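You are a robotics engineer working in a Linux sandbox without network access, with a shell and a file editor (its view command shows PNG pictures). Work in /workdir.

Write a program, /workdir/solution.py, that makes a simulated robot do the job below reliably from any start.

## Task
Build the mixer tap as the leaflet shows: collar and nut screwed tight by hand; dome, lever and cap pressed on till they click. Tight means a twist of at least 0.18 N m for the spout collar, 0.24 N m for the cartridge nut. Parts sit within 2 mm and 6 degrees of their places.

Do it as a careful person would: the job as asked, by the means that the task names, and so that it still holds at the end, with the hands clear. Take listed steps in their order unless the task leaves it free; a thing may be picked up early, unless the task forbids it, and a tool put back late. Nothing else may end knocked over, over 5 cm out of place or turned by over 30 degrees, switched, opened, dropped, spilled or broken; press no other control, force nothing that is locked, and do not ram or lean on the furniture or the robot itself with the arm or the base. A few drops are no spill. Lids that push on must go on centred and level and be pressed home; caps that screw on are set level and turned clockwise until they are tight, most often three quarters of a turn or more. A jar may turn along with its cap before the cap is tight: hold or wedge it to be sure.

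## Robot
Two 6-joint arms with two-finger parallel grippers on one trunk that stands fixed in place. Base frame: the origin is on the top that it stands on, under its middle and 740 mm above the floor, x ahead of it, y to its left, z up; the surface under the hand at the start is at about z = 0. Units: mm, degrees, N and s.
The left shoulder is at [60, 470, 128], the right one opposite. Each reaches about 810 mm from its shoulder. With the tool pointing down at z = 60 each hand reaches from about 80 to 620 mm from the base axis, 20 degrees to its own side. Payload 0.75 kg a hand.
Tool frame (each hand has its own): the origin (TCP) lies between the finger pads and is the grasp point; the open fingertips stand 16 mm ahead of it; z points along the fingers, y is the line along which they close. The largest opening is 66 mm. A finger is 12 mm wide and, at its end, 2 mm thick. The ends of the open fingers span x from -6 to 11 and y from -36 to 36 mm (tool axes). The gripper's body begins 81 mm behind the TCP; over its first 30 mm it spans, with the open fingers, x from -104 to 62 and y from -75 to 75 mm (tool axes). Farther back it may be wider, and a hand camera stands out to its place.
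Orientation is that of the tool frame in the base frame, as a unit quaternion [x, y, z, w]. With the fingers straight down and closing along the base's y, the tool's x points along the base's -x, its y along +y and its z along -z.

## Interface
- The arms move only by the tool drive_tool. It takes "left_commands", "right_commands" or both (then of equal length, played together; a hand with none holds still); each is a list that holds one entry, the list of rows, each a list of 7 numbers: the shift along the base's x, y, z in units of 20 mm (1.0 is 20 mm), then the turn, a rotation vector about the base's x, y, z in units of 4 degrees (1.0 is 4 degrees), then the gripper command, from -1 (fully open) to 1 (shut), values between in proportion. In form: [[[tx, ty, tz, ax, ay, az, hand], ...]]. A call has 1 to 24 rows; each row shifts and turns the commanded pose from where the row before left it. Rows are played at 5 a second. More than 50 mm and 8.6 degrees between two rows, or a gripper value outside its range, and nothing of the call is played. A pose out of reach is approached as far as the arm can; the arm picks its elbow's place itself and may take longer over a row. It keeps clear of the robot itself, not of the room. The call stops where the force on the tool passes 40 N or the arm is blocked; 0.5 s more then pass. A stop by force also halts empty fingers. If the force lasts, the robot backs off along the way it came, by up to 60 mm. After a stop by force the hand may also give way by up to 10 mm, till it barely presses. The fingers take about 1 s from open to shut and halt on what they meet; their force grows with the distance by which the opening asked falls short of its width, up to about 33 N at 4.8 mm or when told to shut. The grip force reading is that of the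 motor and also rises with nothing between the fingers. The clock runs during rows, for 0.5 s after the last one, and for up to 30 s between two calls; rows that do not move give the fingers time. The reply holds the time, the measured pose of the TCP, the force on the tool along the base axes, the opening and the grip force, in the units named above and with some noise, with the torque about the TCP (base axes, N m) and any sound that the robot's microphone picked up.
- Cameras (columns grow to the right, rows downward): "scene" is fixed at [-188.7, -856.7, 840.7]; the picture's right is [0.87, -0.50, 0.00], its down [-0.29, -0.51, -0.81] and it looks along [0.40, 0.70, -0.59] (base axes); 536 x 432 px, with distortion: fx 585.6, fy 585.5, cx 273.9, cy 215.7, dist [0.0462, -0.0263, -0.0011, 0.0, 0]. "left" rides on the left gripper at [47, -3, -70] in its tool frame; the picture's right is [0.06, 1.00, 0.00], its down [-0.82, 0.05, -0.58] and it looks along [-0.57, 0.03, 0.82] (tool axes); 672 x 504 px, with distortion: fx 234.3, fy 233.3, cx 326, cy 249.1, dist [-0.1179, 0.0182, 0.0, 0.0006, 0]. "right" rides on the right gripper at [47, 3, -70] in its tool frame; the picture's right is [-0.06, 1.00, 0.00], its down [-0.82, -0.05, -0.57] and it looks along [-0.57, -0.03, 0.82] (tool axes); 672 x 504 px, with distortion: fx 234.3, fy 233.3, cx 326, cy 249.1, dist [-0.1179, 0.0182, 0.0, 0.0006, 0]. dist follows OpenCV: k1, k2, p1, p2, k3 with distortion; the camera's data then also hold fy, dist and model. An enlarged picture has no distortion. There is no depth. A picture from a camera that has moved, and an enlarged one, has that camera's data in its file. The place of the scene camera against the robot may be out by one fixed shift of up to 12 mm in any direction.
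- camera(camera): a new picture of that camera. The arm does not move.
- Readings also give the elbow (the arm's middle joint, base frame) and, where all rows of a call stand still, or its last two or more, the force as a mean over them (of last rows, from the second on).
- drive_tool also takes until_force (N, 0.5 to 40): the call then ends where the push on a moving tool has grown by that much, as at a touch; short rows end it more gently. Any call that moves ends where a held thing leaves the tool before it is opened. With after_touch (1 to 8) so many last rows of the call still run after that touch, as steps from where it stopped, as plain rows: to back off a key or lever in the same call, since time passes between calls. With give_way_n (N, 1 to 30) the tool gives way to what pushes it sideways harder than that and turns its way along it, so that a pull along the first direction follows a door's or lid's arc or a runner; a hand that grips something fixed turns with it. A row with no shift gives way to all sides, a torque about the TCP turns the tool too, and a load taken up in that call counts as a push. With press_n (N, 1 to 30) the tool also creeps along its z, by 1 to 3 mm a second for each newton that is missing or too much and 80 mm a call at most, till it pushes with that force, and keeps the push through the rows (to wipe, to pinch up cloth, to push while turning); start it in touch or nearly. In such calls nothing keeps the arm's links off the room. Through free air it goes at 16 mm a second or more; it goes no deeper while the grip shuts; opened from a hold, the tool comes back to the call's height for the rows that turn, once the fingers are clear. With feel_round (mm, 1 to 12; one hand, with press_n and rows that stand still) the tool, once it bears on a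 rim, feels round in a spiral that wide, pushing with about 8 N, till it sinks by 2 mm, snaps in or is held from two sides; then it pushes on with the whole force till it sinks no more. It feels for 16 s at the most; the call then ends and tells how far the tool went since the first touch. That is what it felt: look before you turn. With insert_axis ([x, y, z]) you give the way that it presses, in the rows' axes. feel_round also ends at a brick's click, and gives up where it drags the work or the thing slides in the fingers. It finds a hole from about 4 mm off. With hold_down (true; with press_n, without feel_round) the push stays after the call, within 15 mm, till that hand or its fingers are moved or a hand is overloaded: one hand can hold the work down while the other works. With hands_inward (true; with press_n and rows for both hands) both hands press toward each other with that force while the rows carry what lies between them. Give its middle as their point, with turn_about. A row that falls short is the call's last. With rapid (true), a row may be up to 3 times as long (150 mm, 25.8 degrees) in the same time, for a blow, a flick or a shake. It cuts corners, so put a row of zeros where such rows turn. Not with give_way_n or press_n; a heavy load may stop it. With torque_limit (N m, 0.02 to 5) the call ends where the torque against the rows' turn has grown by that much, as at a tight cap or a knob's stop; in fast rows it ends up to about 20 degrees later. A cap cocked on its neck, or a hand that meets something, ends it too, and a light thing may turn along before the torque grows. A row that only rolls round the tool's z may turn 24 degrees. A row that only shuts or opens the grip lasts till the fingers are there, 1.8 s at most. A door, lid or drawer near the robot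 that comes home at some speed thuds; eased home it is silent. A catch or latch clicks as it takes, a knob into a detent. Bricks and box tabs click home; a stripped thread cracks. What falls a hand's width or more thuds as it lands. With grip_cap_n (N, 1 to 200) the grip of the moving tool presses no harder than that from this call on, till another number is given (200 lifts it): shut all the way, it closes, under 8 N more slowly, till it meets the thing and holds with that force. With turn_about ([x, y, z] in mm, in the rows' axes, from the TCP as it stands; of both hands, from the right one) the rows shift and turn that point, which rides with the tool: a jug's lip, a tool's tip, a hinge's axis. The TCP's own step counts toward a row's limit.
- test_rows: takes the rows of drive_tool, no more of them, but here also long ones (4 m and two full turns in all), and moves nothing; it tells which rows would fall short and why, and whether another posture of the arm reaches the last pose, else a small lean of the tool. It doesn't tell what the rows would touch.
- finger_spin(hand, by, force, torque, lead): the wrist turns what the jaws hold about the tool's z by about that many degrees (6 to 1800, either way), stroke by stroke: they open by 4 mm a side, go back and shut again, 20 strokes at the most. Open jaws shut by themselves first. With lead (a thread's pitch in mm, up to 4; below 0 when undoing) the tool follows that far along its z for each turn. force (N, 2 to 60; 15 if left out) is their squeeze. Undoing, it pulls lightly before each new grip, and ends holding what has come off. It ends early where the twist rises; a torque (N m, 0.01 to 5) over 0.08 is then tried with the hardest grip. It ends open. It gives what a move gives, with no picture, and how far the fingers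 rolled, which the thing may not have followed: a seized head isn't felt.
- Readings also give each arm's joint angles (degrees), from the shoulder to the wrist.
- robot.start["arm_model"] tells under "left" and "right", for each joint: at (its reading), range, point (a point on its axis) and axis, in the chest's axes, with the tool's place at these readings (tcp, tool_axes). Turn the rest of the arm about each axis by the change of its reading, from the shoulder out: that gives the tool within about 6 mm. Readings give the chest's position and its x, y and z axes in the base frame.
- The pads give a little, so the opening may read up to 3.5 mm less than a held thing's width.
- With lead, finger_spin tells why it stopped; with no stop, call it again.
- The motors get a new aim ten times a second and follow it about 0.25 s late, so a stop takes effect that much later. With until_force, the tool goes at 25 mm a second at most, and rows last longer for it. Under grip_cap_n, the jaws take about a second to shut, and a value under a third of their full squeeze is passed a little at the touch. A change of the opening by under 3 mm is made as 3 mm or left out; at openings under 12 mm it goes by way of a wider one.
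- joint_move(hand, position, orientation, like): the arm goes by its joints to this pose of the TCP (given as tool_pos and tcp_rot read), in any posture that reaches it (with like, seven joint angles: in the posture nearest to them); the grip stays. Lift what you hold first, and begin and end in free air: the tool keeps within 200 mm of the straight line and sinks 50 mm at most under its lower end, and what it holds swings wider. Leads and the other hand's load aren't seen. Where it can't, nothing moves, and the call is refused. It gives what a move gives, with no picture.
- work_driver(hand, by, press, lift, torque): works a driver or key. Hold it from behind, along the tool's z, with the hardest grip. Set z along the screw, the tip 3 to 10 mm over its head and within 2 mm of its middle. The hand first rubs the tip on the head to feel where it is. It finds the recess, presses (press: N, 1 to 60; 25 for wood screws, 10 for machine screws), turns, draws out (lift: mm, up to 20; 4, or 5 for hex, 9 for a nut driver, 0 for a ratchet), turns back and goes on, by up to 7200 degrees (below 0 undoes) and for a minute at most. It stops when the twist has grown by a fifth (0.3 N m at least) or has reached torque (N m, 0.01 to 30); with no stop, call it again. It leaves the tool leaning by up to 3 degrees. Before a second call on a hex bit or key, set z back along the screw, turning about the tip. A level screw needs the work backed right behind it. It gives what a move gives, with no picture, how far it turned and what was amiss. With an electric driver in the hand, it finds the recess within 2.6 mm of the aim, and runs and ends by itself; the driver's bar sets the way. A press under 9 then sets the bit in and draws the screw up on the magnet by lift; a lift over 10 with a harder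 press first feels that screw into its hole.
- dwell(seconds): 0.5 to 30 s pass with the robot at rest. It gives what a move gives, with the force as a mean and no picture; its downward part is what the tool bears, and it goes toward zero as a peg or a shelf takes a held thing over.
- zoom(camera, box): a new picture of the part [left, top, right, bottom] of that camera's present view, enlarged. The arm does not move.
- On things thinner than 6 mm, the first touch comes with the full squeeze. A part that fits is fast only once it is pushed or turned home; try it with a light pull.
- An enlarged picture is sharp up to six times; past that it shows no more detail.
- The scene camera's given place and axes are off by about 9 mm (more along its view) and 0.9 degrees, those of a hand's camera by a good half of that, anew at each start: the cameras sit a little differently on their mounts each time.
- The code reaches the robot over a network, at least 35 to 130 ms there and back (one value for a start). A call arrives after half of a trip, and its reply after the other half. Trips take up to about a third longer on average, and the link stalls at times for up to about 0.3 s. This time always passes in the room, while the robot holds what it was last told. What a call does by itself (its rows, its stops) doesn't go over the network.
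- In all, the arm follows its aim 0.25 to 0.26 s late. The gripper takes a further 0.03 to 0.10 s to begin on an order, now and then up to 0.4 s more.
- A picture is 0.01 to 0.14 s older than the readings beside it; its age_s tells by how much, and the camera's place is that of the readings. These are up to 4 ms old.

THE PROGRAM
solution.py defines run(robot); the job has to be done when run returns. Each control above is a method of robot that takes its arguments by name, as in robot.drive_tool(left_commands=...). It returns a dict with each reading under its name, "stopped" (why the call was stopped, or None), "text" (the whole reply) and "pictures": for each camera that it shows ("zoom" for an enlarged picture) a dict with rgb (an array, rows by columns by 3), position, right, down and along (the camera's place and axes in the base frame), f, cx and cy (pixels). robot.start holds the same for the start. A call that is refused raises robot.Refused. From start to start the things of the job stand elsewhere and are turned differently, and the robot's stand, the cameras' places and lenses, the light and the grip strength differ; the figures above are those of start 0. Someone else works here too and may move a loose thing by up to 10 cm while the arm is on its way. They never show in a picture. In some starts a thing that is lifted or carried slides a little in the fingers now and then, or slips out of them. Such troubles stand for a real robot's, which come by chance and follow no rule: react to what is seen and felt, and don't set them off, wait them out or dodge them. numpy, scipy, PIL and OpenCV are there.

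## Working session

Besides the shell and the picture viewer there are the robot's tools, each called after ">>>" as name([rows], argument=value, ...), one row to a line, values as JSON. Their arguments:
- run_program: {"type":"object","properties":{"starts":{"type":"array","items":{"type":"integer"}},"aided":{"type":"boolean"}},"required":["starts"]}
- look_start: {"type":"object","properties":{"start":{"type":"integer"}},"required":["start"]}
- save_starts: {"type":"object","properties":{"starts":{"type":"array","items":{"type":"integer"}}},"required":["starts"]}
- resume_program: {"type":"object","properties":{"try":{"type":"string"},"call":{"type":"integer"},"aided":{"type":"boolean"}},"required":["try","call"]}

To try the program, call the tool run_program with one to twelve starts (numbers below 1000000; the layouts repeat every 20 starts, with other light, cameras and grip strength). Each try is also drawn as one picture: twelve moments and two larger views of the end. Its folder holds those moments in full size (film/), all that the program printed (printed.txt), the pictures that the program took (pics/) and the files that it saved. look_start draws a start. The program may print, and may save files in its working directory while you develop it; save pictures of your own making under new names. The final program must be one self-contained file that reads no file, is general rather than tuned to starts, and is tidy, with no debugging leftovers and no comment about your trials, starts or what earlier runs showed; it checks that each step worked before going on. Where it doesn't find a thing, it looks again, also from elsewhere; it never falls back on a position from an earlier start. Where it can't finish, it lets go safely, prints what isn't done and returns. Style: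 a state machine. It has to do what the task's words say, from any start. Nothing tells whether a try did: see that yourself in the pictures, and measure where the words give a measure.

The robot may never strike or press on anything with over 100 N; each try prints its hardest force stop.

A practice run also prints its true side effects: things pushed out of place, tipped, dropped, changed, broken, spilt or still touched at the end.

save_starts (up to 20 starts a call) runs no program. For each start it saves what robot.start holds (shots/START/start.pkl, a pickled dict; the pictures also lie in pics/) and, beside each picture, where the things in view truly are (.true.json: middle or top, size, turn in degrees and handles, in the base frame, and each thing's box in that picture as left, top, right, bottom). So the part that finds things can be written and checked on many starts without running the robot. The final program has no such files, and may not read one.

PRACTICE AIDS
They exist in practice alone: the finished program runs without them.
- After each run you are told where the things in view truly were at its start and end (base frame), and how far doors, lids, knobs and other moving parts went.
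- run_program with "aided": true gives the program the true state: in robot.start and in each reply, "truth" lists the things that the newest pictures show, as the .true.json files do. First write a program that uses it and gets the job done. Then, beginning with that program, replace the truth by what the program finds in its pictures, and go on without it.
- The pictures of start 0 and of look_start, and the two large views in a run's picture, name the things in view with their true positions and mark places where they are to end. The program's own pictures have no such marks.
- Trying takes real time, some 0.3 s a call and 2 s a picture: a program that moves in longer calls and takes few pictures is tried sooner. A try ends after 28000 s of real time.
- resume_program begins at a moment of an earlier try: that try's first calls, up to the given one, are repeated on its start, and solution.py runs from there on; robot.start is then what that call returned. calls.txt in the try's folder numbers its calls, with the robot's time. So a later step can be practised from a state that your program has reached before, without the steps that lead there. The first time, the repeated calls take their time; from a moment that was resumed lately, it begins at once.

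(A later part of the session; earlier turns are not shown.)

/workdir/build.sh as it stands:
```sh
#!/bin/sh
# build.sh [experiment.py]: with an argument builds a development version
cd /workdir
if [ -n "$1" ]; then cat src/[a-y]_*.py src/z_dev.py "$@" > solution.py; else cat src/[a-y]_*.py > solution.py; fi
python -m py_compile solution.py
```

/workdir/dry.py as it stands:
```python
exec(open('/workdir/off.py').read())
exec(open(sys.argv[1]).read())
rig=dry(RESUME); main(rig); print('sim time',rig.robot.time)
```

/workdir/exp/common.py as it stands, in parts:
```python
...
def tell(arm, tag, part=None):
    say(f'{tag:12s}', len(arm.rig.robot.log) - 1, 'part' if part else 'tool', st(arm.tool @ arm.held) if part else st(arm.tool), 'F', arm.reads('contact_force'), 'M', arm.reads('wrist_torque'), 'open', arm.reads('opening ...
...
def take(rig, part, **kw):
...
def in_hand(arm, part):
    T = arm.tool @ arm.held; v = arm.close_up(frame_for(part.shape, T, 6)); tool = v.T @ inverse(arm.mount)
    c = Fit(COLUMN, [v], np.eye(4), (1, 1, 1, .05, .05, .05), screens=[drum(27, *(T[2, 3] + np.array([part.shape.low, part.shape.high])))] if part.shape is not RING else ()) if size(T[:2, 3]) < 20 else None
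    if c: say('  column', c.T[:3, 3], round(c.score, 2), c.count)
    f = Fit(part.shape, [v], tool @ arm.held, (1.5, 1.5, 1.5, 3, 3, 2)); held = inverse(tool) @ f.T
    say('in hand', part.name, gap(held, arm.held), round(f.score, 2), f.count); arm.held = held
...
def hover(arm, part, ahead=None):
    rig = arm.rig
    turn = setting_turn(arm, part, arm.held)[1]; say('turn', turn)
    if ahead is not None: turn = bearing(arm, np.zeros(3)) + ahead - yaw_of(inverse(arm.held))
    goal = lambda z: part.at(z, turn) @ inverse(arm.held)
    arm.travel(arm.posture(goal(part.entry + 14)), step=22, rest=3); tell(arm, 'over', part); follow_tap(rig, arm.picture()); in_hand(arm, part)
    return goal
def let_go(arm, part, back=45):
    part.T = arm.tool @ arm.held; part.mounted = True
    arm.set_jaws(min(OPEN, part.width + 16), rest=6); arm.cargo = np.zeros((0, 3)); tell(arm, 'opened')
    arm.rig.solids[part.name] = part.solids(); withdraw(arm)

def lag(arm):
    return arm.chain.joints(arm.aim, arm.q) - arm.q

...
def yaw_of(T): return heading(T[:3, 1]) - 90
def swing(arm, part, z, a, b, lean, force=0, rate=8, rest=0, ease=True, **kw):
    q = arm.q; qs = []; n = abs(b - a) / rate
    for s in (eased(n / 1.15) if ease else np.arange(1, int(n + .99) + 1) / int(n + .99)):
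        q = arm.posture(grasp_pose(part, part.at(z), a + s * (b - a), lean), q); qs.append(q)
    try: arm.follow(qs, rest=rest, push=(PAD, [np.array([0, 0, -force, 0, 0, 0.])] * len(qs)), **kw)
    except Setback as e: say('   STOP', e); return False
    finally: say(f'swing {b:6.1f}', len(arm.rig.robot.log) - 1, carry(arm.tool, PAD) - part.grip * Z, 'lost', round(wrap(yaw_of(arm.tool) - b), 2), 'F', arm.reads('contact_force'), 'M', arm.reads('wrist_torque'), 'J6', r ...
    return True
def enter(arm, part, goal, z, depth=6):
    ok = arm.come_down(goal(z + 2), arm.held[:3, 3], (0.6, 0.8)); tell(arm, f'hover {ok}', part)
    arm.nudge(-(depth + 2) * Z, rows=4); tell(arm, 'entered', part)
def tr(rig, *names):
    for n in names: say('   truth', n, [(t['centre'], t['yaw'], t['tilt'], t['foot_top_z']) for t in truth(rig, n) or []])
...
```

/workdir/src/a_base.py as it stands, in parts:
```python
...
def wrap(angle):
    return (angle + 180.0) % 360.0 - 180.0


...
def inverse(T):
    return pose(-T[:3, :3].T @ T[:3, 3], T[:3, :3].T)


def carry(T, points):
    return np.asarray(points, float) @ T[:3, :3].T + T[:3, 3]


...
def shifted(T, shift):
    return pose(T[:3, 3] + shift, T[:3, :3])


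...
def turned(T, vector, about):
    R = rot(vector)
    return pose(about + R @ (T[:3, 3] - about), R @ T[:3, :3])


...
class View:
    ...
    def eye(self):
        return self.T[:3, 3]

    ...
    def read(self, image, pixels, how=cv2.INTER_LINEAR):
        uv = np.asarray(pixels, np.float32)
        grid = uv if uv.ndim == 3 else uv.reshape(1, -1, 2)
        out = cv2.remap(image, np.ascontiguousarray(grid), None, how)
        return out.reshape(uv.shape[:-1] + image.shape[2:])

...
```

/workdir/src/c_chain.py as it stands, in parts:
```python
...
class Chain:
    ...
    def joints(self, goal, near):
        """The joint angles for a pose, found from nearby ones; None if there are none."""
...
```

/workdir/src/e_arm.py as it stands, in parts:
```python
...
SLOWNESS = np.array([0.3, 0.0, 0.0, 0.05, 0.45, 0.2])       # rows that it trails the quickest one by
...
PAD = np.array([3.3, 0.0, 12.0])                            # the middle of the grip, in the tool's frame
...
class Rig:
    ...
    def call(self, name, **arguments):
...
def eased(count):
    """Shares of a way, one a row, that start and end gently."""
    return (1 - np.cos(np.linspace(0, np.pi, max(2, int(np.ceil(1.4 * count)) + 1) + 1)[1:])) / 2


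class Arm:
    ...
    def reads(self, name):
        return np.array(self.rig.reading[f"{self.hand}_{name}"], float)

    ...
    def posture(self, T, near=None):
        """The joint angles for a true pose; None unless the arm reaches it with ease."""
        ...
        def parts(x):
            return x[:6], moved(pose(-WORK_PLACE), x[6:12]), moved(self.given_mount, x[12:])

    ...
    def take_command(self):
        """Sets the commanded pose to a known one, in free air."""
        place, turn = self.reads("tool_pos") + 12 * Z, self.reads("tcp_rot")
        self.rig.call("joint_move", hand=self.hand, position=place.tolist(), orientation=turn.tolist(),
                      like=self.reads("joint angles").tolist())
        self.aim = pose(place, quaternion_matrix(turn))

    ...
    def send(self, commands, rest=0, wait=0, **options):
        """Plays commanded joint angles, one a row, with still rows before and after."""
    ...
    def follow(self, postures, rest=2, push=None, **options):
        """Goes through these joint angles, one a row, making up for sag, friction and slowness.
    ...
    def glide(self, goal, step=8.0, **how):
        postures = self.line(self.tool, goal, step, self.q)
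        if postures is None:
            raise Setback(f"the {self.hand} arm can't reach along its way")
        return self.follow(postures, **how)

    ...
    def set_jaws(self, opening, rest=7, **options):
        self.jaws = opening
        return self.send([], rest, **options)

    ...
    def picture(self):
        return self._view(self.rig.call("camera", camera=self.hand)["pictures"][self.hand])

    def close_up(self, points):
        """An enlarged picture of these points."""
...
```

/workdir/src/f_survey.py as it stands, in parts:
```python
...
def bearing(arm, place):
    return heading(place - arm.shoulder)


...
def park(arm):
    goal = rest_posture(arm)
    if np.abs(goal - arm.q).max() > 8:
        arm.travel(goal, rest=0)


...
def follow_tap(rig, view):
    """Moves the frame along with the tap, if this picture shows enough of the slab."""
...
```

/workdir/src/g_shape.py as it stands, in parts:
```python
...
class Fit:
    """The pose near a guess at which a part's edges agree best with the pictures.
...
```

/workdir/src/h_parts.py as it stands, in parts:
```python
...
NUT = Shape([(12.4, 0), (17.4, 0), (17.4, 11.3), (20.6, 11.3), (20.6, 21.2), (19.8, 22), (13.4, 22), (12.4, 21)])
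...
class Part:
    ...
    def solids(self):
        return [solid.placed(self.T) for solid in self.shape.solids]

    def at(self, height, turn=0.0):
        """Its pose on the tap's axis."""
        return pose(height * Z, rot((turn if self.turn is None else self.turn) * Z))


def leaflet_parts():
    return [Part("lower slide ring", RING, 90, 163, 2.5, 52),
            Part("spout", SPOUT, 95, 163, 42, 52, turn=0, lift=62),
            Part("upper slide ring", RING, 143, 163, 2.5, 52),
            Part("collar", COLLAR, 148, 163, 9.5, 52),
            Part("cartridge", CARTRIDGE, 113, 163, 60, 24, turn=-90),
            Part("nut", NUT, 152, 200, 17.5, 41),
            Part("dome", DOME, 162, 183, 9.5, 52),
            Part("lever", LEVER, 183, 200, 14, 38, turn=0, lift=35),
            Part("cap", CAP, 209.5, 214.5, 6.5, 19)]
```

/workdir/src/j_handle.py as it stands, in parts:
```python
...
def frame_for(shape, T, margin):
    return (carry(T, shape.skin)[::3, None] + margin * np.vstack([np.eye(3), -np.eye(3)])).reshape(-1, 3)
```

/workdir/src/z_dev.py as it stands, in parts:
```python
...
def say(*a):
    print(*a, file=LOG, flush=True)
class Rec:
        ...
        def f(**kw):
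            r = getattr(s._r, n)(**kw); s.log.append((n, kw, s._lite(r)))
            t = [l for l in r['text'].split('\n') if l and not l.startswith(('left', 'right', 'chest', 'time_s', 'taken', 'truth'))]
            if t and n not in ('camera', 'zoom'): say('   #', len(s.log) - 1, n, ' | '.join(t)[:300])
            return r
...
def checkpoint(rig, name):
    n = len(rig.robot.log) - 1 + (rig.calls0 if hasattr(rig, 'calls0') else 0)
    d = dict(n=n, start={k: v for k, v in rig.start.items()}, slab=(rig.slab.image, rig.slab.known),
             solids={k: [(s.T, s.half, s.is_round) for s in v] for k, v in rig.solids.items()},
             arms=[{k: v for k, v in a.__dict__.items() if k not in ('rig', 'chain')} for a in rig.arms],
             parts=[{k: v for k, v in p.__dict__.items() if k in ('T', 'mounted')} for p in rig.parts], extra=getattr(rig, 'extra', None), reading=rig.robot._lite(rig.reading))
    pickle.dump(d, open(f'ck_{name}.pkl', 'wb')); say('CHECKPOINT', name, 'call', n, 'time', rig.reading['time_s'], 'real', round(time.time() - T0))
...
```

```bash
cd /workdir
cat >> exp/common.py <<'E'
def wind(arm, angle, force=0.0, rate=8.0, ease=True, **how):
    """turn the hand as it stands about the column"""
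    T, q, qs = arm.tool, arm.q, []
    n = abs(angle) / rate
    for s in (eased(n / 1.15) if ease else np.arange(1, int(n + .99) + 1) / int(n + .99)):
        q = arm.posture(turned(T, s * angle * Z, np.zeros(3)), q); qs.append(q)
    try: arm.follow(qs, push=(PAD, [np.array([0, 0, -force, 0, 0, 0.])] * len(qs)), **how)
    except Stopped as e: say('   STOP', e); return False
    finally: say(f'wind', len(arm.rig.robot.log) - 1, carry(arm.tool, PAD), 'lost', round(wrap(yaw_of(arm.tool) - yaw_of(T) - angle), 2), 'F', arm.reads('contact_force'), 'M', arm.reads('wrist_torque'), 'J6', round(lag(arm)[5], 2), 'open', arm.reads('opening'))
    return True
E
cat > exp/e7.py <<'E'
RESUME='/workdir/runs/020_start0/ck_cart_down.pkl'
def main(rig):
    arm = rig.arms[1]; part = rig.parts[4]
    arm.glide(part.at(116) @ inverse(arm.held), 3); let_go(arm, part); part.T = part.at(113.5); rig.solids[part.name] = part.solids(); park(arm.other)
    part = rig.parts[5]; arm = take(rig, part, arms=[arm]); goal = hover(arm, part); checkpoint(rig, 'nut_over')
    arm.glide(goal(190), 5, rest=0)
    enter(arm, part, goal, 177)
    for z in (162, 156, 150):
        arm.glide(goal(z), 3); tell(arm, f'down {z}', part)
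    in_hand(arm, part); tr(rig, 'cartridge nut', 'tap cartridge'); checkpoint(rig, 'nut_on')
    b = bearing(arm, np.zeros(3)); lean = 22; z = 156; arm.trim[:] = 0
    for k in range(14):
        arm.jaws = part.width + 15
        swing(arm, part, z, yaw_of(arm.tool), b + 58, lean, rest=1, wait=1)
        arm.set_jaws(0, rest=2); say('closed', carry(arm.tool, PAD), arm.reads('contact_force'), arm.reads('opening'))
        follow_tap(rig, arm.picture()); tr(rig, 'cartridge nut')
        ok = wind(arm, -116, 2 if k < 3 else 0, rest=0, torque_limit=0.25)
        if not ok: break
    checkpoint(rig, 'nut_stop')
    v = arm.close_up(frame_for(NUT, part.at(z), 8)); f = Fit(NUT, [v], part.at(153), (1, 1, 1.5, 1, 1, .1)); say('  nut', f.T[:3, 3], round(f.score, 2)); tr(rig, 'cartridge nut', 'tap cartridge', 'tap body')
E
sed -i 's/Part("cartridge", CARTRIDGE, 113,/Part("cartridge", CARTRIDGE, 113.5,/' src/h_parts.py
python dry.py exp/e7.py 2>&1 | tail -12 && ./build.sh exp/common.py exp/e7.py
```

```text
closed [ -0.   -0.  173.5] [-0.7  0.  10.2] 0.0
   truth cartridge nut []
wind 90 [ -0.    0.  173.5] lost 0.0 F [-0.7  0.  10.2] M [-0.3   0.05 -0.05] J6 0.17 open 0.0
swing  112.6 92 [ -0.  -0. 156.] lost -0.0 F [-0.7  0.  10.2] M [-0.3   0.05 -0.05] J6 -0.17 open 56.0
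closed [ -0.   -0.  173.5] [-0.7  0.  10.2] 0.0
   truth cartridge nut []
wind 95 [ -0.    0.  173.5] lost 0.0 F [-0.7  0.  10.2] M [-0.3   0.05 -0.05] J6 0.17 open 0.0
  nut [  0.   0. 153.] 0.6
   truth cartridge nut []
   truth tap cartridge []
   truth tap body []
sim time 241.10000000000022
```

>>> resume_program(try="020_start0", call=240, aided=true)

```text
start 0: the program ran to its end; ended at 815 s after 90 calls; force stops 0; side effects: mixer nut is still touched; picture: runs/021_start0/film.png
truly, at the start (base frame, mm): slide ring middle [470.0, 255.0, 27.0], turned 180.0 degrees; tap spout middle [416.0, 155.0, 52.0], turned -90.0 degrees; slide ring middle [380.0, 255.0, 27.0], turned 180.0 degrees; tap cartridge middle [479.0, -133.0, 54.0], turned 5.0 degrees; spout collar middle [261.0, 224.0, 19.0], turned 115.0 degrees; cartridge nut middle [420.0, -175.0, 23.0], turned -90.0 degrees; dome cover middle [488.0, -208.0, 22.0], turned -101.0 degrees; tap lever middle [447.0, -275.0, 32.0], turned -90.0 degrees; lever cap middle [330.0, -265.0, 26.0], turned -90.0 degrees; tap body middle [370.0, -15.0, 87.0], turned -90.0 degrees; tap parts board middle [370.0, -15.0, 31.0], turned -90.0 degrees; mixer tap leaflet middle [672.0, -90.0, 133.0], turned -93.0 degrees
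truly, at the end (base frame, mm): slide ring middle [350.0, -28.0, 146.0], turned 36.0 degrees; tap spout middle [277.0, -17.0, 136.0], turned -99.0 degrees; slide ring middle [351.0, -28.0, 93.0], turned 58.0 degrees; tap cartridge middle [350.0, -28.0, 157.0], turned -97.0 degrees; spout collar middle [350.0, -28.0, 156.0], turned 8.0 degrees; cartridge nut middle [350.0, -28.0, 164.0], turned 5.0 degrees; dome cover middle [488.0, -208.0, 22.0], turned -101.0 degrees; tap lever middle [447.0, -275.0, 31.0], turned -90.0 degrees; lever cap middle [330.0, -265.0, 26.0], turned -90.0 degrees; tap body middle [350.0, -28.0, 87.0], turned -97.0 degrees; tap parts board middle [370.0, -15.0, 31.0], turned -90.0 degrees; mixer tap leaflet middle [672.0, -90.0, 133.0], turned -93.0 degrees
```

```bash
cd /workdir && cat runs/021_start0/log.txt
```

```text
opened       2 tool [ -8.34  -3.52 186.69 -44.91 147.64   9.17] F [ 1.8  2.8 -0.6] M [ 0.07 -0.1   0.04] open 40.5 0.1
plan nut right -52.527238083414346 24.999909142403215 4.6
examine nut [ 0.71  0.41  0.4   0.51 -0.9   0.01] 0.65 204
        miss [-0.68  0.74 -6.39] side 1.02
        miss [-0.04 -0.2  -2.18] side -0.13
        miss [-0.35 -0.07 -0.51] side 0.16
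  miss [-0.35 -0.04 -0.52 -0.17  0.02 -0.07] True
closed       13 part [  50.75 -167.95   12.4     0.52   -0.89   -1.2 ] F [-1.2 -0.7  2.9] M [0.06 0.06 0.02] open 39.9 33.0
lifted       14 part [  49.43 -168.71   29.75   -0.     -0.43   -1.  ] F [ 1.9  1.5 -3. ] M [-0.1  -0.01 -0.02] open 39.9 33.1
in hand nut [-0.62 -0.24  0.72  0.85 -0.71 -0.4 ] 0.66 157
turn 105.67103405078564
over         18 part [ -0.59   0.42 209.64   0.11   0.53 105.97] F [4.5 5.4 1.9] M [-0.07  0.06 -0.02] open 39.7 32.8
   tap moved [0.66 0.93] 0.12 tilt [-0.04  0.02] dz 0.18
  column [0.16 0.06 0.08] 0.42 36
in hand nut [-0.03  0.25  1.87 -0.67 -0.84  0.3 ] 0.58 159
CHECKPOINT nut_over call 260 time 637.6 real 409
        miss [-1.69  1.98 -2.89] side 2.53
        miss [-0.59  0.12 -2.83] side 0.56
        miss [0.09 0.48 1.45] side 0.2
hover True   26 part [ -0.09  -0.48 177.55  -0.18   0.08 105.62] F [3.9 3.9 0.3] M [-0.05  0.1  -0.02] open 39.7 33.1
entered      27 part [ -0.05  -0.61 170.77  -0.18  -0.1  105.6 ] F [3.8 5.7 1.3] M [-0.07  0.07  0.  ] open 39.7 33.4
down 162     28 part [  0.5    0.41 163.75  -0.2   -0.16 106.01] F [0.  0.3 0.4] M [-0.13  0.03 -0.02] open 39.7 33.2
down 156     29 part [  0.43   0.6  158.29   0.33  -0.02 105.76] F [0.9 0.6 0.1] M [-0.13  0.1   0.02] open 39.7 33.4
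down 150     30 part [  0.64   1.29 157.12   0.26  -0.84 105.58] F [2.9 2.6 4.2] M [-0.09  0.3   0.06] open 39.7 33.0
  column [ 1.19  0.66 -0.  ] 0.53 9
in hand nut [ 0.33  0.01 -0.35  0.19  0.14 -0.08] 0.49 159
   truth cartridge nut [([366.0, -9.0, 168.0], 21.0, 0, [157.0, 179.0])]
   truth tap cartridge [([365.0, -9.0, 157.0], -89.0, 0, [114.0, 201.0])]
CHECKPOINT nut_on call 271 time 654.9 real 477
swing  112.7 32 [ -1.58  -1.91 158.53] lost 0.07 F [-4.7 -4.  -1.9] M [ 0.09 -0.1  -0.05] J6 -0.19 open 55.6
closed [  0.11  -1.22 176.17] [0.9 1.9 3.4] 39.9
   tap moved [ 0.24 -0.28] 0.05 tilt [ 0.11 -0.01] dz 0.15
   truth cartridge nut [([366.0, -9.0, 168.0], 20.0, 0, [157.0, 179.0])]
wind 36 [ -3.92  -3.23 175.26] lost -0.47 F [ -6.3 -11.4  -1.3] M [ 0.39 -0.07  0.04] J6 -0.18 open 39.9
swing  112.7 38 [ -0.54  -0.77 158.  ] lost 0.18 F [-4.1 -3.  -2.4] M [ 0.07 -0.1  -0.03] J6 -0.01 open 56.1
closed [ -3.21  -0.62 175.6 ] [-6.3 -6.5  0.1] 39.7
   tap moved [2.18 2.82] 0.39 tilt [0.14 0.01] dz 0.08
   truth cartridge nut [([364.0, -12.0, 168.0], -99.0, 0, [157.0, 179.0])]
wind 42 [  0.74  -2.6  175.02] lost -0.43 F [-5.3 -8.8  0.5] M [0.42 0.02 0.07] J6 -0.11 open 39.7
swing  112.7 44 [ -0.74  -0.77 157.95] lost 0.08 F [-4.4 -4.6 -1.6] M [ 0.06 -0.09 -0.07] J6 -0.25 open 55.6
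closed [ -1.3   -0.22 175.53] [-5.7 -5.7  0. ] 39.9
   tap moved [0.6 1.2] 0.13 tilt [ 0.11 -0.02] dz -0.06
   truth cartridge nut [([363.0, -13.0, 167.0], 144.0, 0, [156.0, 178.0])]
wind 48 [  0.21  -2.63 174.93] lost -0.26 F [-3.2 -8.4  0.1] M [0.41 0.07 0.06] J6 0.18 open 39.7
swing  112.7 50 [ -0.7   -0.43 157.36] lost 0.04 F [-2.5 -2.1 -0.9] M [ 0.01 -0.07 -0.02] J6 -0.26 open 55.6
closed [ -1.53  -0.15 174.83] [-3.1 -2.9  0.3] 39.9
   tap moved [0.76 1.54] 0.26 tilt [0.12 0.01] dz 0.09
   truth cartridge nut [([362.0, -15.0, 167.0], 30.0, 0, [156.0, 178.0])]
wind 54 [  0.3   -2.31 174.59] lost -0.53 F [ -5.6 -10.9  -0.5] M [0.44 0.04 0.07] J6 -0.16 open 39.7
swing  112.7 56 [ -1.02  -0.26 158.24] lost -0.15 F [-4.1 -4.6 -1.6] M [ 0.07 -0.11 -0.06] J6 -0.39 open 55.6
closed [ -1.91  -0.86 175.28] [-1.6 -1.8  2.7] 39.9
   tap moved [1.33 2.04] 0.95 tilt [0.13 0.  ] dz 0.01
   truth cartridge nut [([361.0, -16.0, 166.0], -83.0, 0, [155.0, 177.0])]
wind 60 [ -0.99  -2.24 174.94] lost -0.43 F [ -5.9 -10.5   0.3] M [0.38 0.06 0.04] J6 0.07 open 39.7
swing  112.7 62 [ -1.01  -0.63 157.28] lost 0.29 F [-3.6 -3.8 -1.5] M [ 0.03 -0.05 -0.04] J6 0.09 open 55.6
closed [ -2.06  -0.81 175.14] [-2.5 -4.5  3.2] 39.9
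   tap moved [1.36 2.06] 0.97 tilt [0.14 0.  ] dz -0.03
   truth cartridge nut [([359.0, -18.0, 166.0], 164.0, 0, [155.0, 177.0])]
wind 66 [ -0.6   -1.75 174.88] lost -0.33 F [-5.2 -8.4 -0.4] M [0.42 0.05 0.08] J6 -0.05 open 39.7
swing  112.7 68 [ -1.05  -0.84 158.84] lost 0.08 F [-4.5 -4.5 -1.5] M [ 0.05 -0.08 -0.08] J6 -0.18 open 55.6
closed [ -1.23  -1.26 176.32] [-4.5 -5.6  0.2] 39.9
   tap moved [0.84 1.43] 0.48 tilt [ 0.13 -0.01] dz 0.05
   truth cartridge nut [([359.0, -20.0, 165.0], 51.0, 0, [155.0, 176.0])]
wind 72 [ -1.03  -2.62 176.  ] lost -0.51 F [-5.2 -9.  -0.5] M [0.42 0.04 0.09] J6 0.01 open 39.7
swing  112.7 74 [ -1.06  -0.73 157.88] lost 0.09 F [-4.7 -3.3 -2.3] M [ 0.05 -0.1  -0.03] J6 -0.25 open 55.6
closed [ -2.11  -0.83 175.02] [-3.  -5.1  1. ] 39.9
   tap moved [1.35 2.31] 0.5 tilt [0.14 0.03] dz 0.14
   truth cartridge nut [([357.0, -22.0, 165.0], -63.0, 0, [154.0, 176.0])]
wind 78 [  0.36  -2.53 174.69] lost -0.53 F [ -5.4 -10.1  -1.2] M [0.37 0.03 0.05] J6 0.04 open 39.7
swing  112.7 80 [ -1.18   0.16 157.21] lost -0.07 F [-3.3 -3.7 -1.7] M [ 0.05 -0.07 -0.03] J6 -0.37 open 55.6
closed [ -2.19   0.06 174.9 ] [-0.6 -1.4  3.3] 39.9
   tap moved [0.97 2.08] 0.57 tilt [0.15 0.05] dz 0.06
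   truth cartridge nut [([356.0, -24.0, 164.0], -176.0, 0, [154.0, 175.0])]
wind 84 [  0.72  -1.56 174.43] lost -0.11 F [-4.4 -7.5  0. ] M [0.25 0.08 0.08] J6 0.28 open 39.7
swing  112.7 86 [ -1.99   0.18 157.54] lost -0.03 F [-3.9 -4.2 -2.1] M [ 0.07 -0.12 -0.03] J6 -0.51 open 55.6
closed [ -1.89   0.42 175.82] [-5.1 -5.7 -0.5] 39.9
   tap moved [1.03 1.06] 0.44 tilt [0.12 0.02] dz -0.12
   truth cartridge nut [([355.0, -25.0, 164.0], 72.0, 0, [153.0, 175.0])]
   # 89 drive_tool stopped in row 18 (right hand): the torque grew by the amount asked; the commanded pose is now the measured one
   STOP the right arm stopped: stopped in row 18 (right hand): the torque grew by the amount asked; the commanded pose is now the measured one
wind 89 [ -1.6   -1.19 175.05] lost 39.93 F [1.2 1.1 5.1] M [-0.1   0.03 -0.12] J6 -0.05 open 39.7
CHECKPOINT nut_stop call 329 time 815.1 real 1245
  nut [ -2.48  -2.36 151.64] 0.47
   truth cartridge nut [([350.0, -28.0, 164.0], 5.0, 0, [153.0, 175.0])]
   truth tap cartridge [([350.0, -28.0, 157.0], -97.0, 0, [114.0, 201.0])]
   truth tap body [([350.0, -28.0, 87.0], -97.0, 0, [12.0, 163.0])]
real 1247 cpu 23 {'drive_tool': 970, 'n_drive_tool': 74, 'zoom': 8, 'n_zoom': 5, 'camera': 18, 'n_camera': 11}
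```

```bash
cd /workdir
cat > exp/e8.py <<'E'
def main(rig):
    arm = rig.arms[1]; arm.take_command()
    c0 = np.array([20., 0, 70, 0, 70, 20]); c = arm.chain.joints(arm.aim, arm.q)
    arm.send([c + s * (c0 - c) for s in eased(8)], rest=3)
    for j, v in enumerate((3., 3., 3., 6., 6., 6.)):
        for sign in (1, -1, 1, -1):
            e = np.eye(6)[j] * sign * v * (-1 if j in (1, 2) else 1); c = arm.chain.joints(arm.aim, arm.q)
            arm.send([c + e * k for k in range(1, 5)], rest=0); q1 = arm.q; t1 = rig.reading['time_s']
            rig.call('dwell', seconds=0.5); q2 = arm.q; t2 = rig.reading['time_s']
            rig.call('dwell', seconds=1.0); q3 = arm.q; c1 = arm.chain.joints(arm.aim, arm.q)
            say('J', j + 1, sign, 'residual/v (s)', np.round(np.array([(q2 - q1)[j], (q3 - q2)[j]]) / (5 * e[j]), 4), 'deg', (q2 - q1), 'lag', round((c1 - q3)[j], 2), round(t2 - t1, 2))
E
./build.sh exp/common.py exp/e8.py
```

```text
(no output)
```

>>> run_program(starts=[0], aided=true)

```text
start 0: the program ran to its end; ended at 100 s after 74 calls; force stops 0; side effects: none; picture: runs/022_start0/film.png
truly, at the start (base frame, mm): slide ring middle [470.0, 255.0, 27.0], turned 180.0 degrees; tap spout middle [416.0, 155.0, 52.0], turned -90.0 degrees; slide ring middle [380.0, 255.0, 27.0], turned 180.0 degrees; tap cartridge middle [479.0, -133.0, 54.0], turned 5.0 degrees; spout collar middle [261.0, 224.0, 19.0], turned 115.0 degrees; cartridge nut middle [420.0, -175.0, 23.0], turned -90.0 degrees; dome cover middle [488.0, -208.0, 22.0], turned -101.0 degrees; tap lever middle [447.0, -275.0, 32.0], turned -90.0 degrees; lever cap middle [330.0, -265.0, 26.0], turned -90.0 degrees; tap body middle [370.0, -15.0, 87.0],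 turned -90.0 degrees; tap parts board middle [370.0, -15.0, 31.0], turned -90.0 degrees; mixer tap leaflet middle [672.0, -90.0, 133.0], turned -93.0 degrees
truly, at the end (base frame, mm): slide ring middle [470.0, 255.0, 27.0], turned 180.0 degrees; tap spout middle [416.0, 155.0, 52.0], turned -90.0 degrees; slide ring middle [380.0, 255.0, 27.0], turned 180.0 degrees; tap cartridge middle [479.0, -133.0, 54.0], turned 5.0 degrees; spout collar middle [261.0, 224.0, 19.0], turned 115.0 degrees; cartridge nut middle [420.0, -175.0, 23.0], turned -90.0 degrees; dome cover middle [488.0, -208.0, 22.0], turned -101.0 degrees; tap lever middle [447.0, -275.0, 32.0], turned -90.0 degrees; lever cap middle [330.0, -265.0, 26.0], turned -90.0 degrees; tap body middle [370.0, -15.0, 87.0], turned -90.0 degrees; tap parts board middle [370.0, -15.0, 31.0], turned -90.0 degrees; orange t-shirt middle [672.0, -434.0, 44.0], its own corners (two of the hem, then the upper outer ends) [[680.0, -527.0, 3.0], [654.0, -423.0, 2.0], [801.0, -514.0, 12.0], [613.0, -502.0, 1.0]], the middle of its top edge [704.0, -323.0, 5.0], 12% lying open; mixer tap leaflet middle [672.0, -90.0, 133.0], turned -93.0 degrees
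```

```bash
cd /workdir && cat runs/022_start0/log.txt
```

```text
J 1 1 residual/v (s) [ 0. -0.] deg [ 0.    0.01 -0.07 -0.    0.02 -0.  ] lag 0.22 1.1
J 1 -1 residual/v (s) [0. 0.] deg [-0.   -0.02  0.01 -0.    0.02  0.1 ] lag -0.01 1.0
J 1 1 residual/v (s) [0. 0.] deg [ 0.   -0.01 -0.    0.    0.01 -0.  ] lag 0.2 1.0
J 1 -1 residual/v (s) [ 0. -0.] deg [-0.01 -0.   -0.1  -0.01  0.1   0.  ] lag -0.13 1.1
J 2 1 residual/v (s) [0. 0.] deg [ 0.01 -0.01 -0.05  0.    0.07 -0.  ] lag -1.24 1.0
J 2 -1 residual/v (s) [0. 0.] deg [-0.03  0.06  0.02 -0.01  0.03  0.  ] lag -0.65 1.0
J 2 1 residual/v (s) [0. 0.] deg [ 0.05 -0.02 -0.03 -0.02  0.08  0.  ] lag -1.24 1.1
J 2 -1 residual/v (s) [0.02 0.  ] deg [-0.01  0.28 -0.08  0.1   0.08  0.  ] lag -0.38 1.1
J 3 1 residual/v (s) [0.01 0.  ] deg [ 0.    0.03 -0.19  0.    0.1  -0.  ] lag -0.48 1.0
J 3 -1 residual/v (s) [0.02 0.  ] deg [-0.05 -0.04  0.26  0.02 -0.12 -0.1 ] lag -0.72 1.1
J 3 1 residual/v (s) [0.01 0.  ] deg [ 0.01  0.02 -0.2   0.    0.1  -0.  ] lag -0.24 1.1
J 3 -1 residual/v (s) [0.01 0.  ] deg [-0.02 -0.02  0.19 -0.01 -0.    0.  ] lag -0.03 1.1
J 4 1 residual/v (s) [0.01 0.  ] deg [-0.   -0.01  0.1   0.2  -0.1   0.  ] lag 0.29 1.0
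J 4 -1 residual/v (s) [0.01 0.  ] deg [-0.03  0.02 -0.01 -0.21 -0.02  0.  ] lag -0.22 1.0
J 4 1 residual/v (s) [ 0.01 -0.  ] deg [ 0.   -0.02 -0.    0.2   0.01 -0.  ] lag 0.3 1.0
J 4 -1 residual/v (s) [ 0.01 -0.  ] deg [ 0.01  0.   -0.   -0.2  -0.   -0.  ] lag -0.29 1.0
J 5 1 residual/v (s) [0.01 0.  ] deg [ 0.   -0.02  0.17  0.    0.19  0.1 ] lag 0.2 1.1
J 5 -1 residual/v (s) [ 0.01 -0.  ] deg [ 0.   -0.01  0.07  0.   -0.32 -0.  ] lag -0.22 1.1
J 5 1 residual/v (s) [0. 0.] deg [-0.01 -0.01  0.01 -0.    0.11  0.  ] lag -0.02 1.1
J 5 -1 residual/v (s) [0.02 0.  ] deg [-0.02  0.02 -0.01  0.09 -0.51  0.  ] lag -0.48 1.0
J 6 1 residual/v (s) [ 0. -0.] deg [0.   0.   0.01 0.   0.   0.1 ] lag 0.4 1.0
J 6 -1 residual/v (s) [ 0. -0.] deg [-0.    0.    0.01 -0.    0.   -0.  ] lag -0.3 1.0
J 6 1 residual/v (s) [ 0. -0.] deg [-0.02  0.01  0.    0.09 -0.    0.  ] lag 0.0 1.1
J 6 -1 residual/v (s) [ 0.01 -0.  ] deg [-0.    0.    0.01 -0.    0.   -0.2 ] lag -0.3 1.1
real 188 cpu 2 {'joint_move': 1, 'n_joint_move': 1, 'drive_tool': 72, 'n_drive_tool': 25, 'dwell': 115, 'n_dwell': 48}
```

```bash
cd /workdir && python - <<'E'
s=open('exp/common.py').read()
s=s.replace("push=(PAD, [np.array([0, 0, -force, 0, 0, 0.])] * len(qs)), **how)\n    except Stopped","push=(PAD, [np.array([0, 0, -force * min(1, (k + 1) / 3, (len(qs) - 1 - k) / 3), 0, 0, 0.]) for k in range(len(qs))]), **how)\n    except Stopped")
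s+='''def press(arm, part, forces):
    T = arm.tool; P = T @ arm.held; q = arm.posture(shifted(T, -P[:3, 3] * [1, 1, 0]), arm.q); last = 0; point = arm.held[:3, 3]
    for f in forces:
        fs = np.linspace(last, f, 4)[1:]; last = f
        try: arm.follow([q] * 3, rest=2, push=(point, [np.array([0, 0, -x, 0, 0, 0.]) for x in fs]))
        finally: tell(arm, f'press {f}', part)
'''
open('exp/common.py','w').write(s)
E
cat > exp/e9.py <<'E'
RESUME='/workdir/runs/021_start0/ck_nut_on.pkl'
def main(rig):
    arm = rig.arms[1]; part = rig.parts[5]; ff = SLOWNESS.copy()
    b = bearing(arm, np.zeros(3)); z = 155; arm.trim[:] = 0
    plan = [(0, 8, 0, 22), (0, 8, 12, 22), (0, 4, 0, 22), (1, 8, 12, 22), (0, 8, 0, 16), (0, 8, 12, 16), (-0.5, 8, 0, 22), (0, 8, 20, 22)] + [(0, 8, 12, 22)] * 4
    for k, (use, rate, push, lean) in enumerate(plan):
        arm.jaws = part.width + 15; SLOWNESS[:] = 0; half = 58 if lean > 20 else 50
        swing(arm, part, z, yaw_of(arm.tool), b + half, lean, rest=1, wait=1)
        follow_tap(rig, arm.picture())
        arm.set_jaws(0, rest=2); say('closed', carry(arm.tool, PAD), arm.reads('contact_force'), arm.reads('opening'))
        follow_tap(rig, arm.picture()); tr(rig, 'cartridge nut'); say('VARIANT', use, rate, push, lean); SLOWNESS[:] = use * ff
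        ok = wind(arm, -2 * half, push, rate, rest=0, torque_limit=0.25)
        if not ok: break
    SLOWNESS[:] = 0
    arm.jaws = part.width + 15; swing(arm, part, 153, yaw_of(arm.tool), b + 25, 22, rest=1, wait=1); follow_tap(rig, arm.picture()); arm.set_jaws(0, rest=2)
    T = arm.tool
    for k in range(14):
        q = arm.posture(turned(T, -3 * (k + 1) * Z, np.zeros(3)), arm.q)
        arm.follow([q], rest=1, push=(PAD, [np.array([0, 0, -min(12, 4 * k + 4), 0, 0, 0.])]))
        say('tighten', k, round(wrap(yaw_of(arm.tool) - yaw_of(T)), 1), 'F', arm.reads('contact_force'), 'M', arm.reads('wrist_torque'), 'J6', round(lag(arm)[5], 2))
        if arm.reads('wrist_torque')[2] > 0.45: break
    arm.follow([arm.q], rest=1); arm.held = inverse(arm.tool) @ part.at(153); let_go(arm, part); follow_tap(rig, arm.picture()); tr(rig, 'cartridge nut', 'tap body'); checkpoint(rig, 'nut_done')
    part = rig.parts[6]; arm = take(rig, part, arms=[arm]); goal = hover(arm, part); checkpoint(rig, 'dome_over')
    arm.glide(goal(188), 5, rest=0); enter(arm, part, goal, 175)
    for z in (165, 160): arm.glide(goal(z), 3); tell(arm, f'down {z}', part)
    press(arm, part, (5, 10, 15, 20, 25, 30, 0)); in_hand(arm, part); tr(rig, 'dome cover'); checkpoint(rig, 'dome_pressed')
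E
sed -i 's/Part("nut", NUT, 152, 200/Part("nut", NUT, 153, 200/; s/Part("dome", DOME, 162, 183/Part("dome", DOME, 162, 200/' src/h_parts.py
python dry.py exp/e9.py 2>&1 | tail -12 && ./build.sh exp/common.py exp/e9.py
```

```text
down 160     96 part [ -0.    -0.   160.     0.     0.   113.67] F [2.9 2.6 4.2] M [-0.09  0.3   0.06] open 0.0 33.0
press 5      97 part [ -2.3   -3.15 150.     0.08   2.05 113.67] F [2.9 2.6 4.2] M [-0.09  0.3   0.06] open 0.0 33.0
press 10     98 part [ -4.72  -6.45 140.17   0.15   4.1  113.64] F [2.9 2.6 4.2] M [-0.09  0.3   0.06] open 0.0 33.0
press 15     99 part [ -7.24  -9.92 130.52   0.23   6.15 113.6 ] F [2.9 2.6 4.2] M [-0.09  0.3   0.06] open 0.0 33.0
press 20     100 part [ -9.88 -13.54 121.05   0.3    8.2  113.54] F [2.9 2.6 4.2] M [-0.09  0.3   0.06] open 0.0 33.0
press 25     101 part [-12.61 -17.31 111.76   0.38  10.24 113.45] F [2.9 2.6 4.2] M [-0.09  0.3   0.06] open 0.0 33.0
press 30     102 part [-15.45 -21.22 102.66   0.45  12.29 113.35] F [2.9 2.6 4.2] M [-0.09  0.3   0.06] open 0.0 33.0
press 0      103 part [ -0.    -0.   160.     0.     0.   113.67] F [2.9 2.6 4.2] M [-0.09  0.3   0.06] open 0.0 33.0
  column [0. 0. 0.] 0.6 100
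in hand dome [ 0. -0.  0. -0. -0. -0.] 0.6 100
   truth dome cover []
sim time 237.50000000000023
```

>>> resume_program(try="021_start0", call=271, aided=true)

```text
start 0: the program ran to its end; ended at 696 s after 19 calls; force stops 0; side effects: mixer nut is still touched; picture: runs/023_start0/film.png
truly, at the start (base frame, mm): slide ring middle [470.0, 255.0, 27.0], turned 180.0 degrees; tap spout middle [416.0, 155.0, 52.0], turned -90.0 degrees; slide ring middle [380.0, 255.0, 27.0], turned 180.0 degrees; tap cartridge middle [479.0, -133.0, 54.0], turned 5.0 degrees; spout collar middle [261.0, 224.0, 19.0], turned 115.0 degrees; cartridge nut middle [420.0, -175.0, 23.0], turned -90.0 degrees; dome cover middle [488.0, -208.0, 22.0], turned -101.0 degrees; tap lever middle [447.0, -275.0, 32.0], turned -90.0 degrees; lever cap middle [330.0, -265.0, 26.0], turned -90.0 degrees; tap body middle [370.0, -15.0, 87.0], turned -90.0 degrees; tap parts board middle [370.0, -15.0, 31.0], turned -90.0 degrees; mixer tap leaflet middle [672.0, -90.0, 133.0], turned -93.0 degrees
truly, at the end (base frame, mm): slide ring middle [362.0, -13.0, 146.0], turned 43.0 degrees; tap spout middle [289.0, -10.0, 136.0], turned -92.0 degrees; slide ring middle [364.0, -13.0, 93.0], turned 65.0 degrees; tap cartridge middle [363.0, -13.0, 157.0], turned -90.0 degrees; spout collar middle [363.0, -13.0, 156.0], turned 15.0 degrees; cartridge nut middle [363.0, -13.0, 167.0], turned 141.0 degrees; dome cover middle [488.0, -208.0, 22.0], turned -101.0 degrees; tap lever middle [447.0, -275.0, 31.0], turned -90.0 degrees; lever cap middle [330.0, -265.0, 26.0], turned -90.0 degrees; tap body middle [363.0, -13.0, 87.0], turned -90.0 degrees; tap parts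 board middle [370.0, -15.0, 31.0], turned -90.0 degrees; mixer tap leaflet middle [672.0, -90.0, 133.0], turned -93.0 degrees
 22, rest=1, wait=1); follow_tap(rig, arm.picture()); arm.set_jaws(0, rest=2)
                                ~~~~~^^^^^^^^^^^^^^^^^^^^^^^^^^^^^^^^^^^^^^^^^^^^^^^^^^^^^^^^^^^^^^
  File "solution.py", line 1372, in swing
    try: arm.follow(qs, rest=rest, push=(PAD, [np.array([0, 0, -force, 0, 0, 0.])] * len(qs)), **kw)
         ~~~~~~~~~~^^^^^^^^^^^^^^^^^^^^^^^^^^^^^^^^^^^^^^^^^^^^^^^^^^^^^^^^^^^^^^^^^^^^^^^^^^^^^^^^^
  File "solution.py", line 741, in follow
    lead = SLOWNESS * (after - q)
                       ~~~~~~^~~
TypeError: unsupported operand type(s) for -: 'NoneType' and 'float'
```

```bash
cd /workdir && cut -c1-200 runs/023_start0/log.txt
```

```text
swing  112.7 1 [ -1.92  -2.09 156.38] lost 0.34 F [-2.3 -2.7 -1.2] M [ 0.02  0.04 -0.02] J6 0.23 open 55.9
   tap moved [ 0.25 -0.27] 0.02 tilt [ 0.11 -0.01] dz -0.09
closed [  0.58  -2.54 174.48] [-2.  -2.2  1. ] 39.7
   tap moved [0.31 0.15] 0.08 tilt [ 0.11 -0.01] dz 0.1
   truth cartridge nut [([365.0, -9.0, 168.0], 15.0, 0, [157.0, 179.0])]
VARIANT 0 8 0 22
wind 6 [ -2.6   -0.47 173.88] lost 0.97 F [ 0.6 -1.5  0. ] M [-0.02 -0.05  0.06] J6 0.97 open 39.7
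swing  112.7 8 [ -2.12  -0.95 156.97] lost 0.12 F [-3.1 -3.4 -1.7] M [ 0.   -0.08 -0.04] J6 -0.24 open 55.6
   tap moved [0.2  0.23] -0.05 tilt [ 0.08 -0.01] dz -0.15
closed [ -0.86  -1.2  174.48] [-2.5 -3.6 -0.5] 39.7
   tap moved [0.8  1.17] 0.35 tilt [ 0.1  -0.02] dz 0.18
   truth cartridge nut [([364.0, -10.0, 168.0], -101.0, 0, [157.0, 179.0])]
VARIANT 0 8 12 22
wind 13 [ -1.06  -1.96 173.79] lost -0.03 F [-1.1 -3.9  0.2] M [0.24 0.14 0.08] J6 0.0 open 39.7
swing  112.7 15 [ -2.12  -1.2  156.03] lost 0.02 F [-3.9 -4.3 -1.2] M [ 0.06 -0.09 -0.05] J6 -0.12 open 55.6
   tap moved [1.01 1.51] 0.24 tilt [ 0.11 -0.01] dz 0.08
closed [ -0.62  -0.17 173.69] [-3.3 -2.9  0.1] 39.9
   tap moved [0.41 0.5 ] 0.14 tilt [ 0.12 -0.  ] dz 0.08
   truth cartridge nut [([363.0, -13.0, 167.0], 143.0, 0, [156.0, 178.0])]
VARIANT 0 4 0 22
   # 19 drive_tool stopped in row 4 (right hand): the torque grew by the amount asked; the commanded pose is now the measured one
   STOP the right arm stopped: stopped in row 4 (right hand): the torque grew by the amount asked; the commanded pose is now the measured one
wind 19 [ -0.25   0.3  173.58] lost 114.11 F [-2.1 -2.  -2.9] M [ 0.02  0.   -0.07] J6 0.1 open 39.9
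swing   79.7 19 [ -0.25   0.3  156.08] lost 31.49 F [-2.1 -2.  -2.9] M [ 0.02  0.   -0.07] J6 0.1 open 39.9
Traceback (most recent call last):
  File "solution.py", line 1295, in run
    try: main(rig)
         ~~~~^^^^^
  File "solution.py", line 1415, in main
    arm.jaws = part.width + 15; swing(arm, part, 153, yaw_of(arm.tool), b + 25, 22, rest=1, wait=1); follow_tap(rig, arm.picture()); arm.set_jaws(0, rest=2)
                                ~~~~~^^^^^^^^^^^^^^^^^^^^^^^^^^^^^^^^^^^^^^^^^^^^^^^^^^^^^^^^^^^^^^
  File "solution.py", line 1372, in swing
    try: arm.follow(qs, rest=rest, push=(PAD, [np.array([0, 0, -force, 0, 0, 0.])] * len(qs)), **kw)
         ~~~~~~~~~~^^^^^^^^^^^^^^^^^^^^^^^^^^^^^^^^^^^^^^^^^^^^^^^^^^^^^^^^^^^^^^^^^^^^^^^^^^^^^^^^^
  File "solution.py", line 741, in follow
    lead = SLOWNESS * (after - q)
                       ~~~~~~^~~
TypeError: unsupported operand type(s) for -: 'NoneType' and 'float'

real 508 cpu 3 {'drive_tool': 229, 'n_drive_tool': 13, 'camera': 9, 'n_camera': 6}
```

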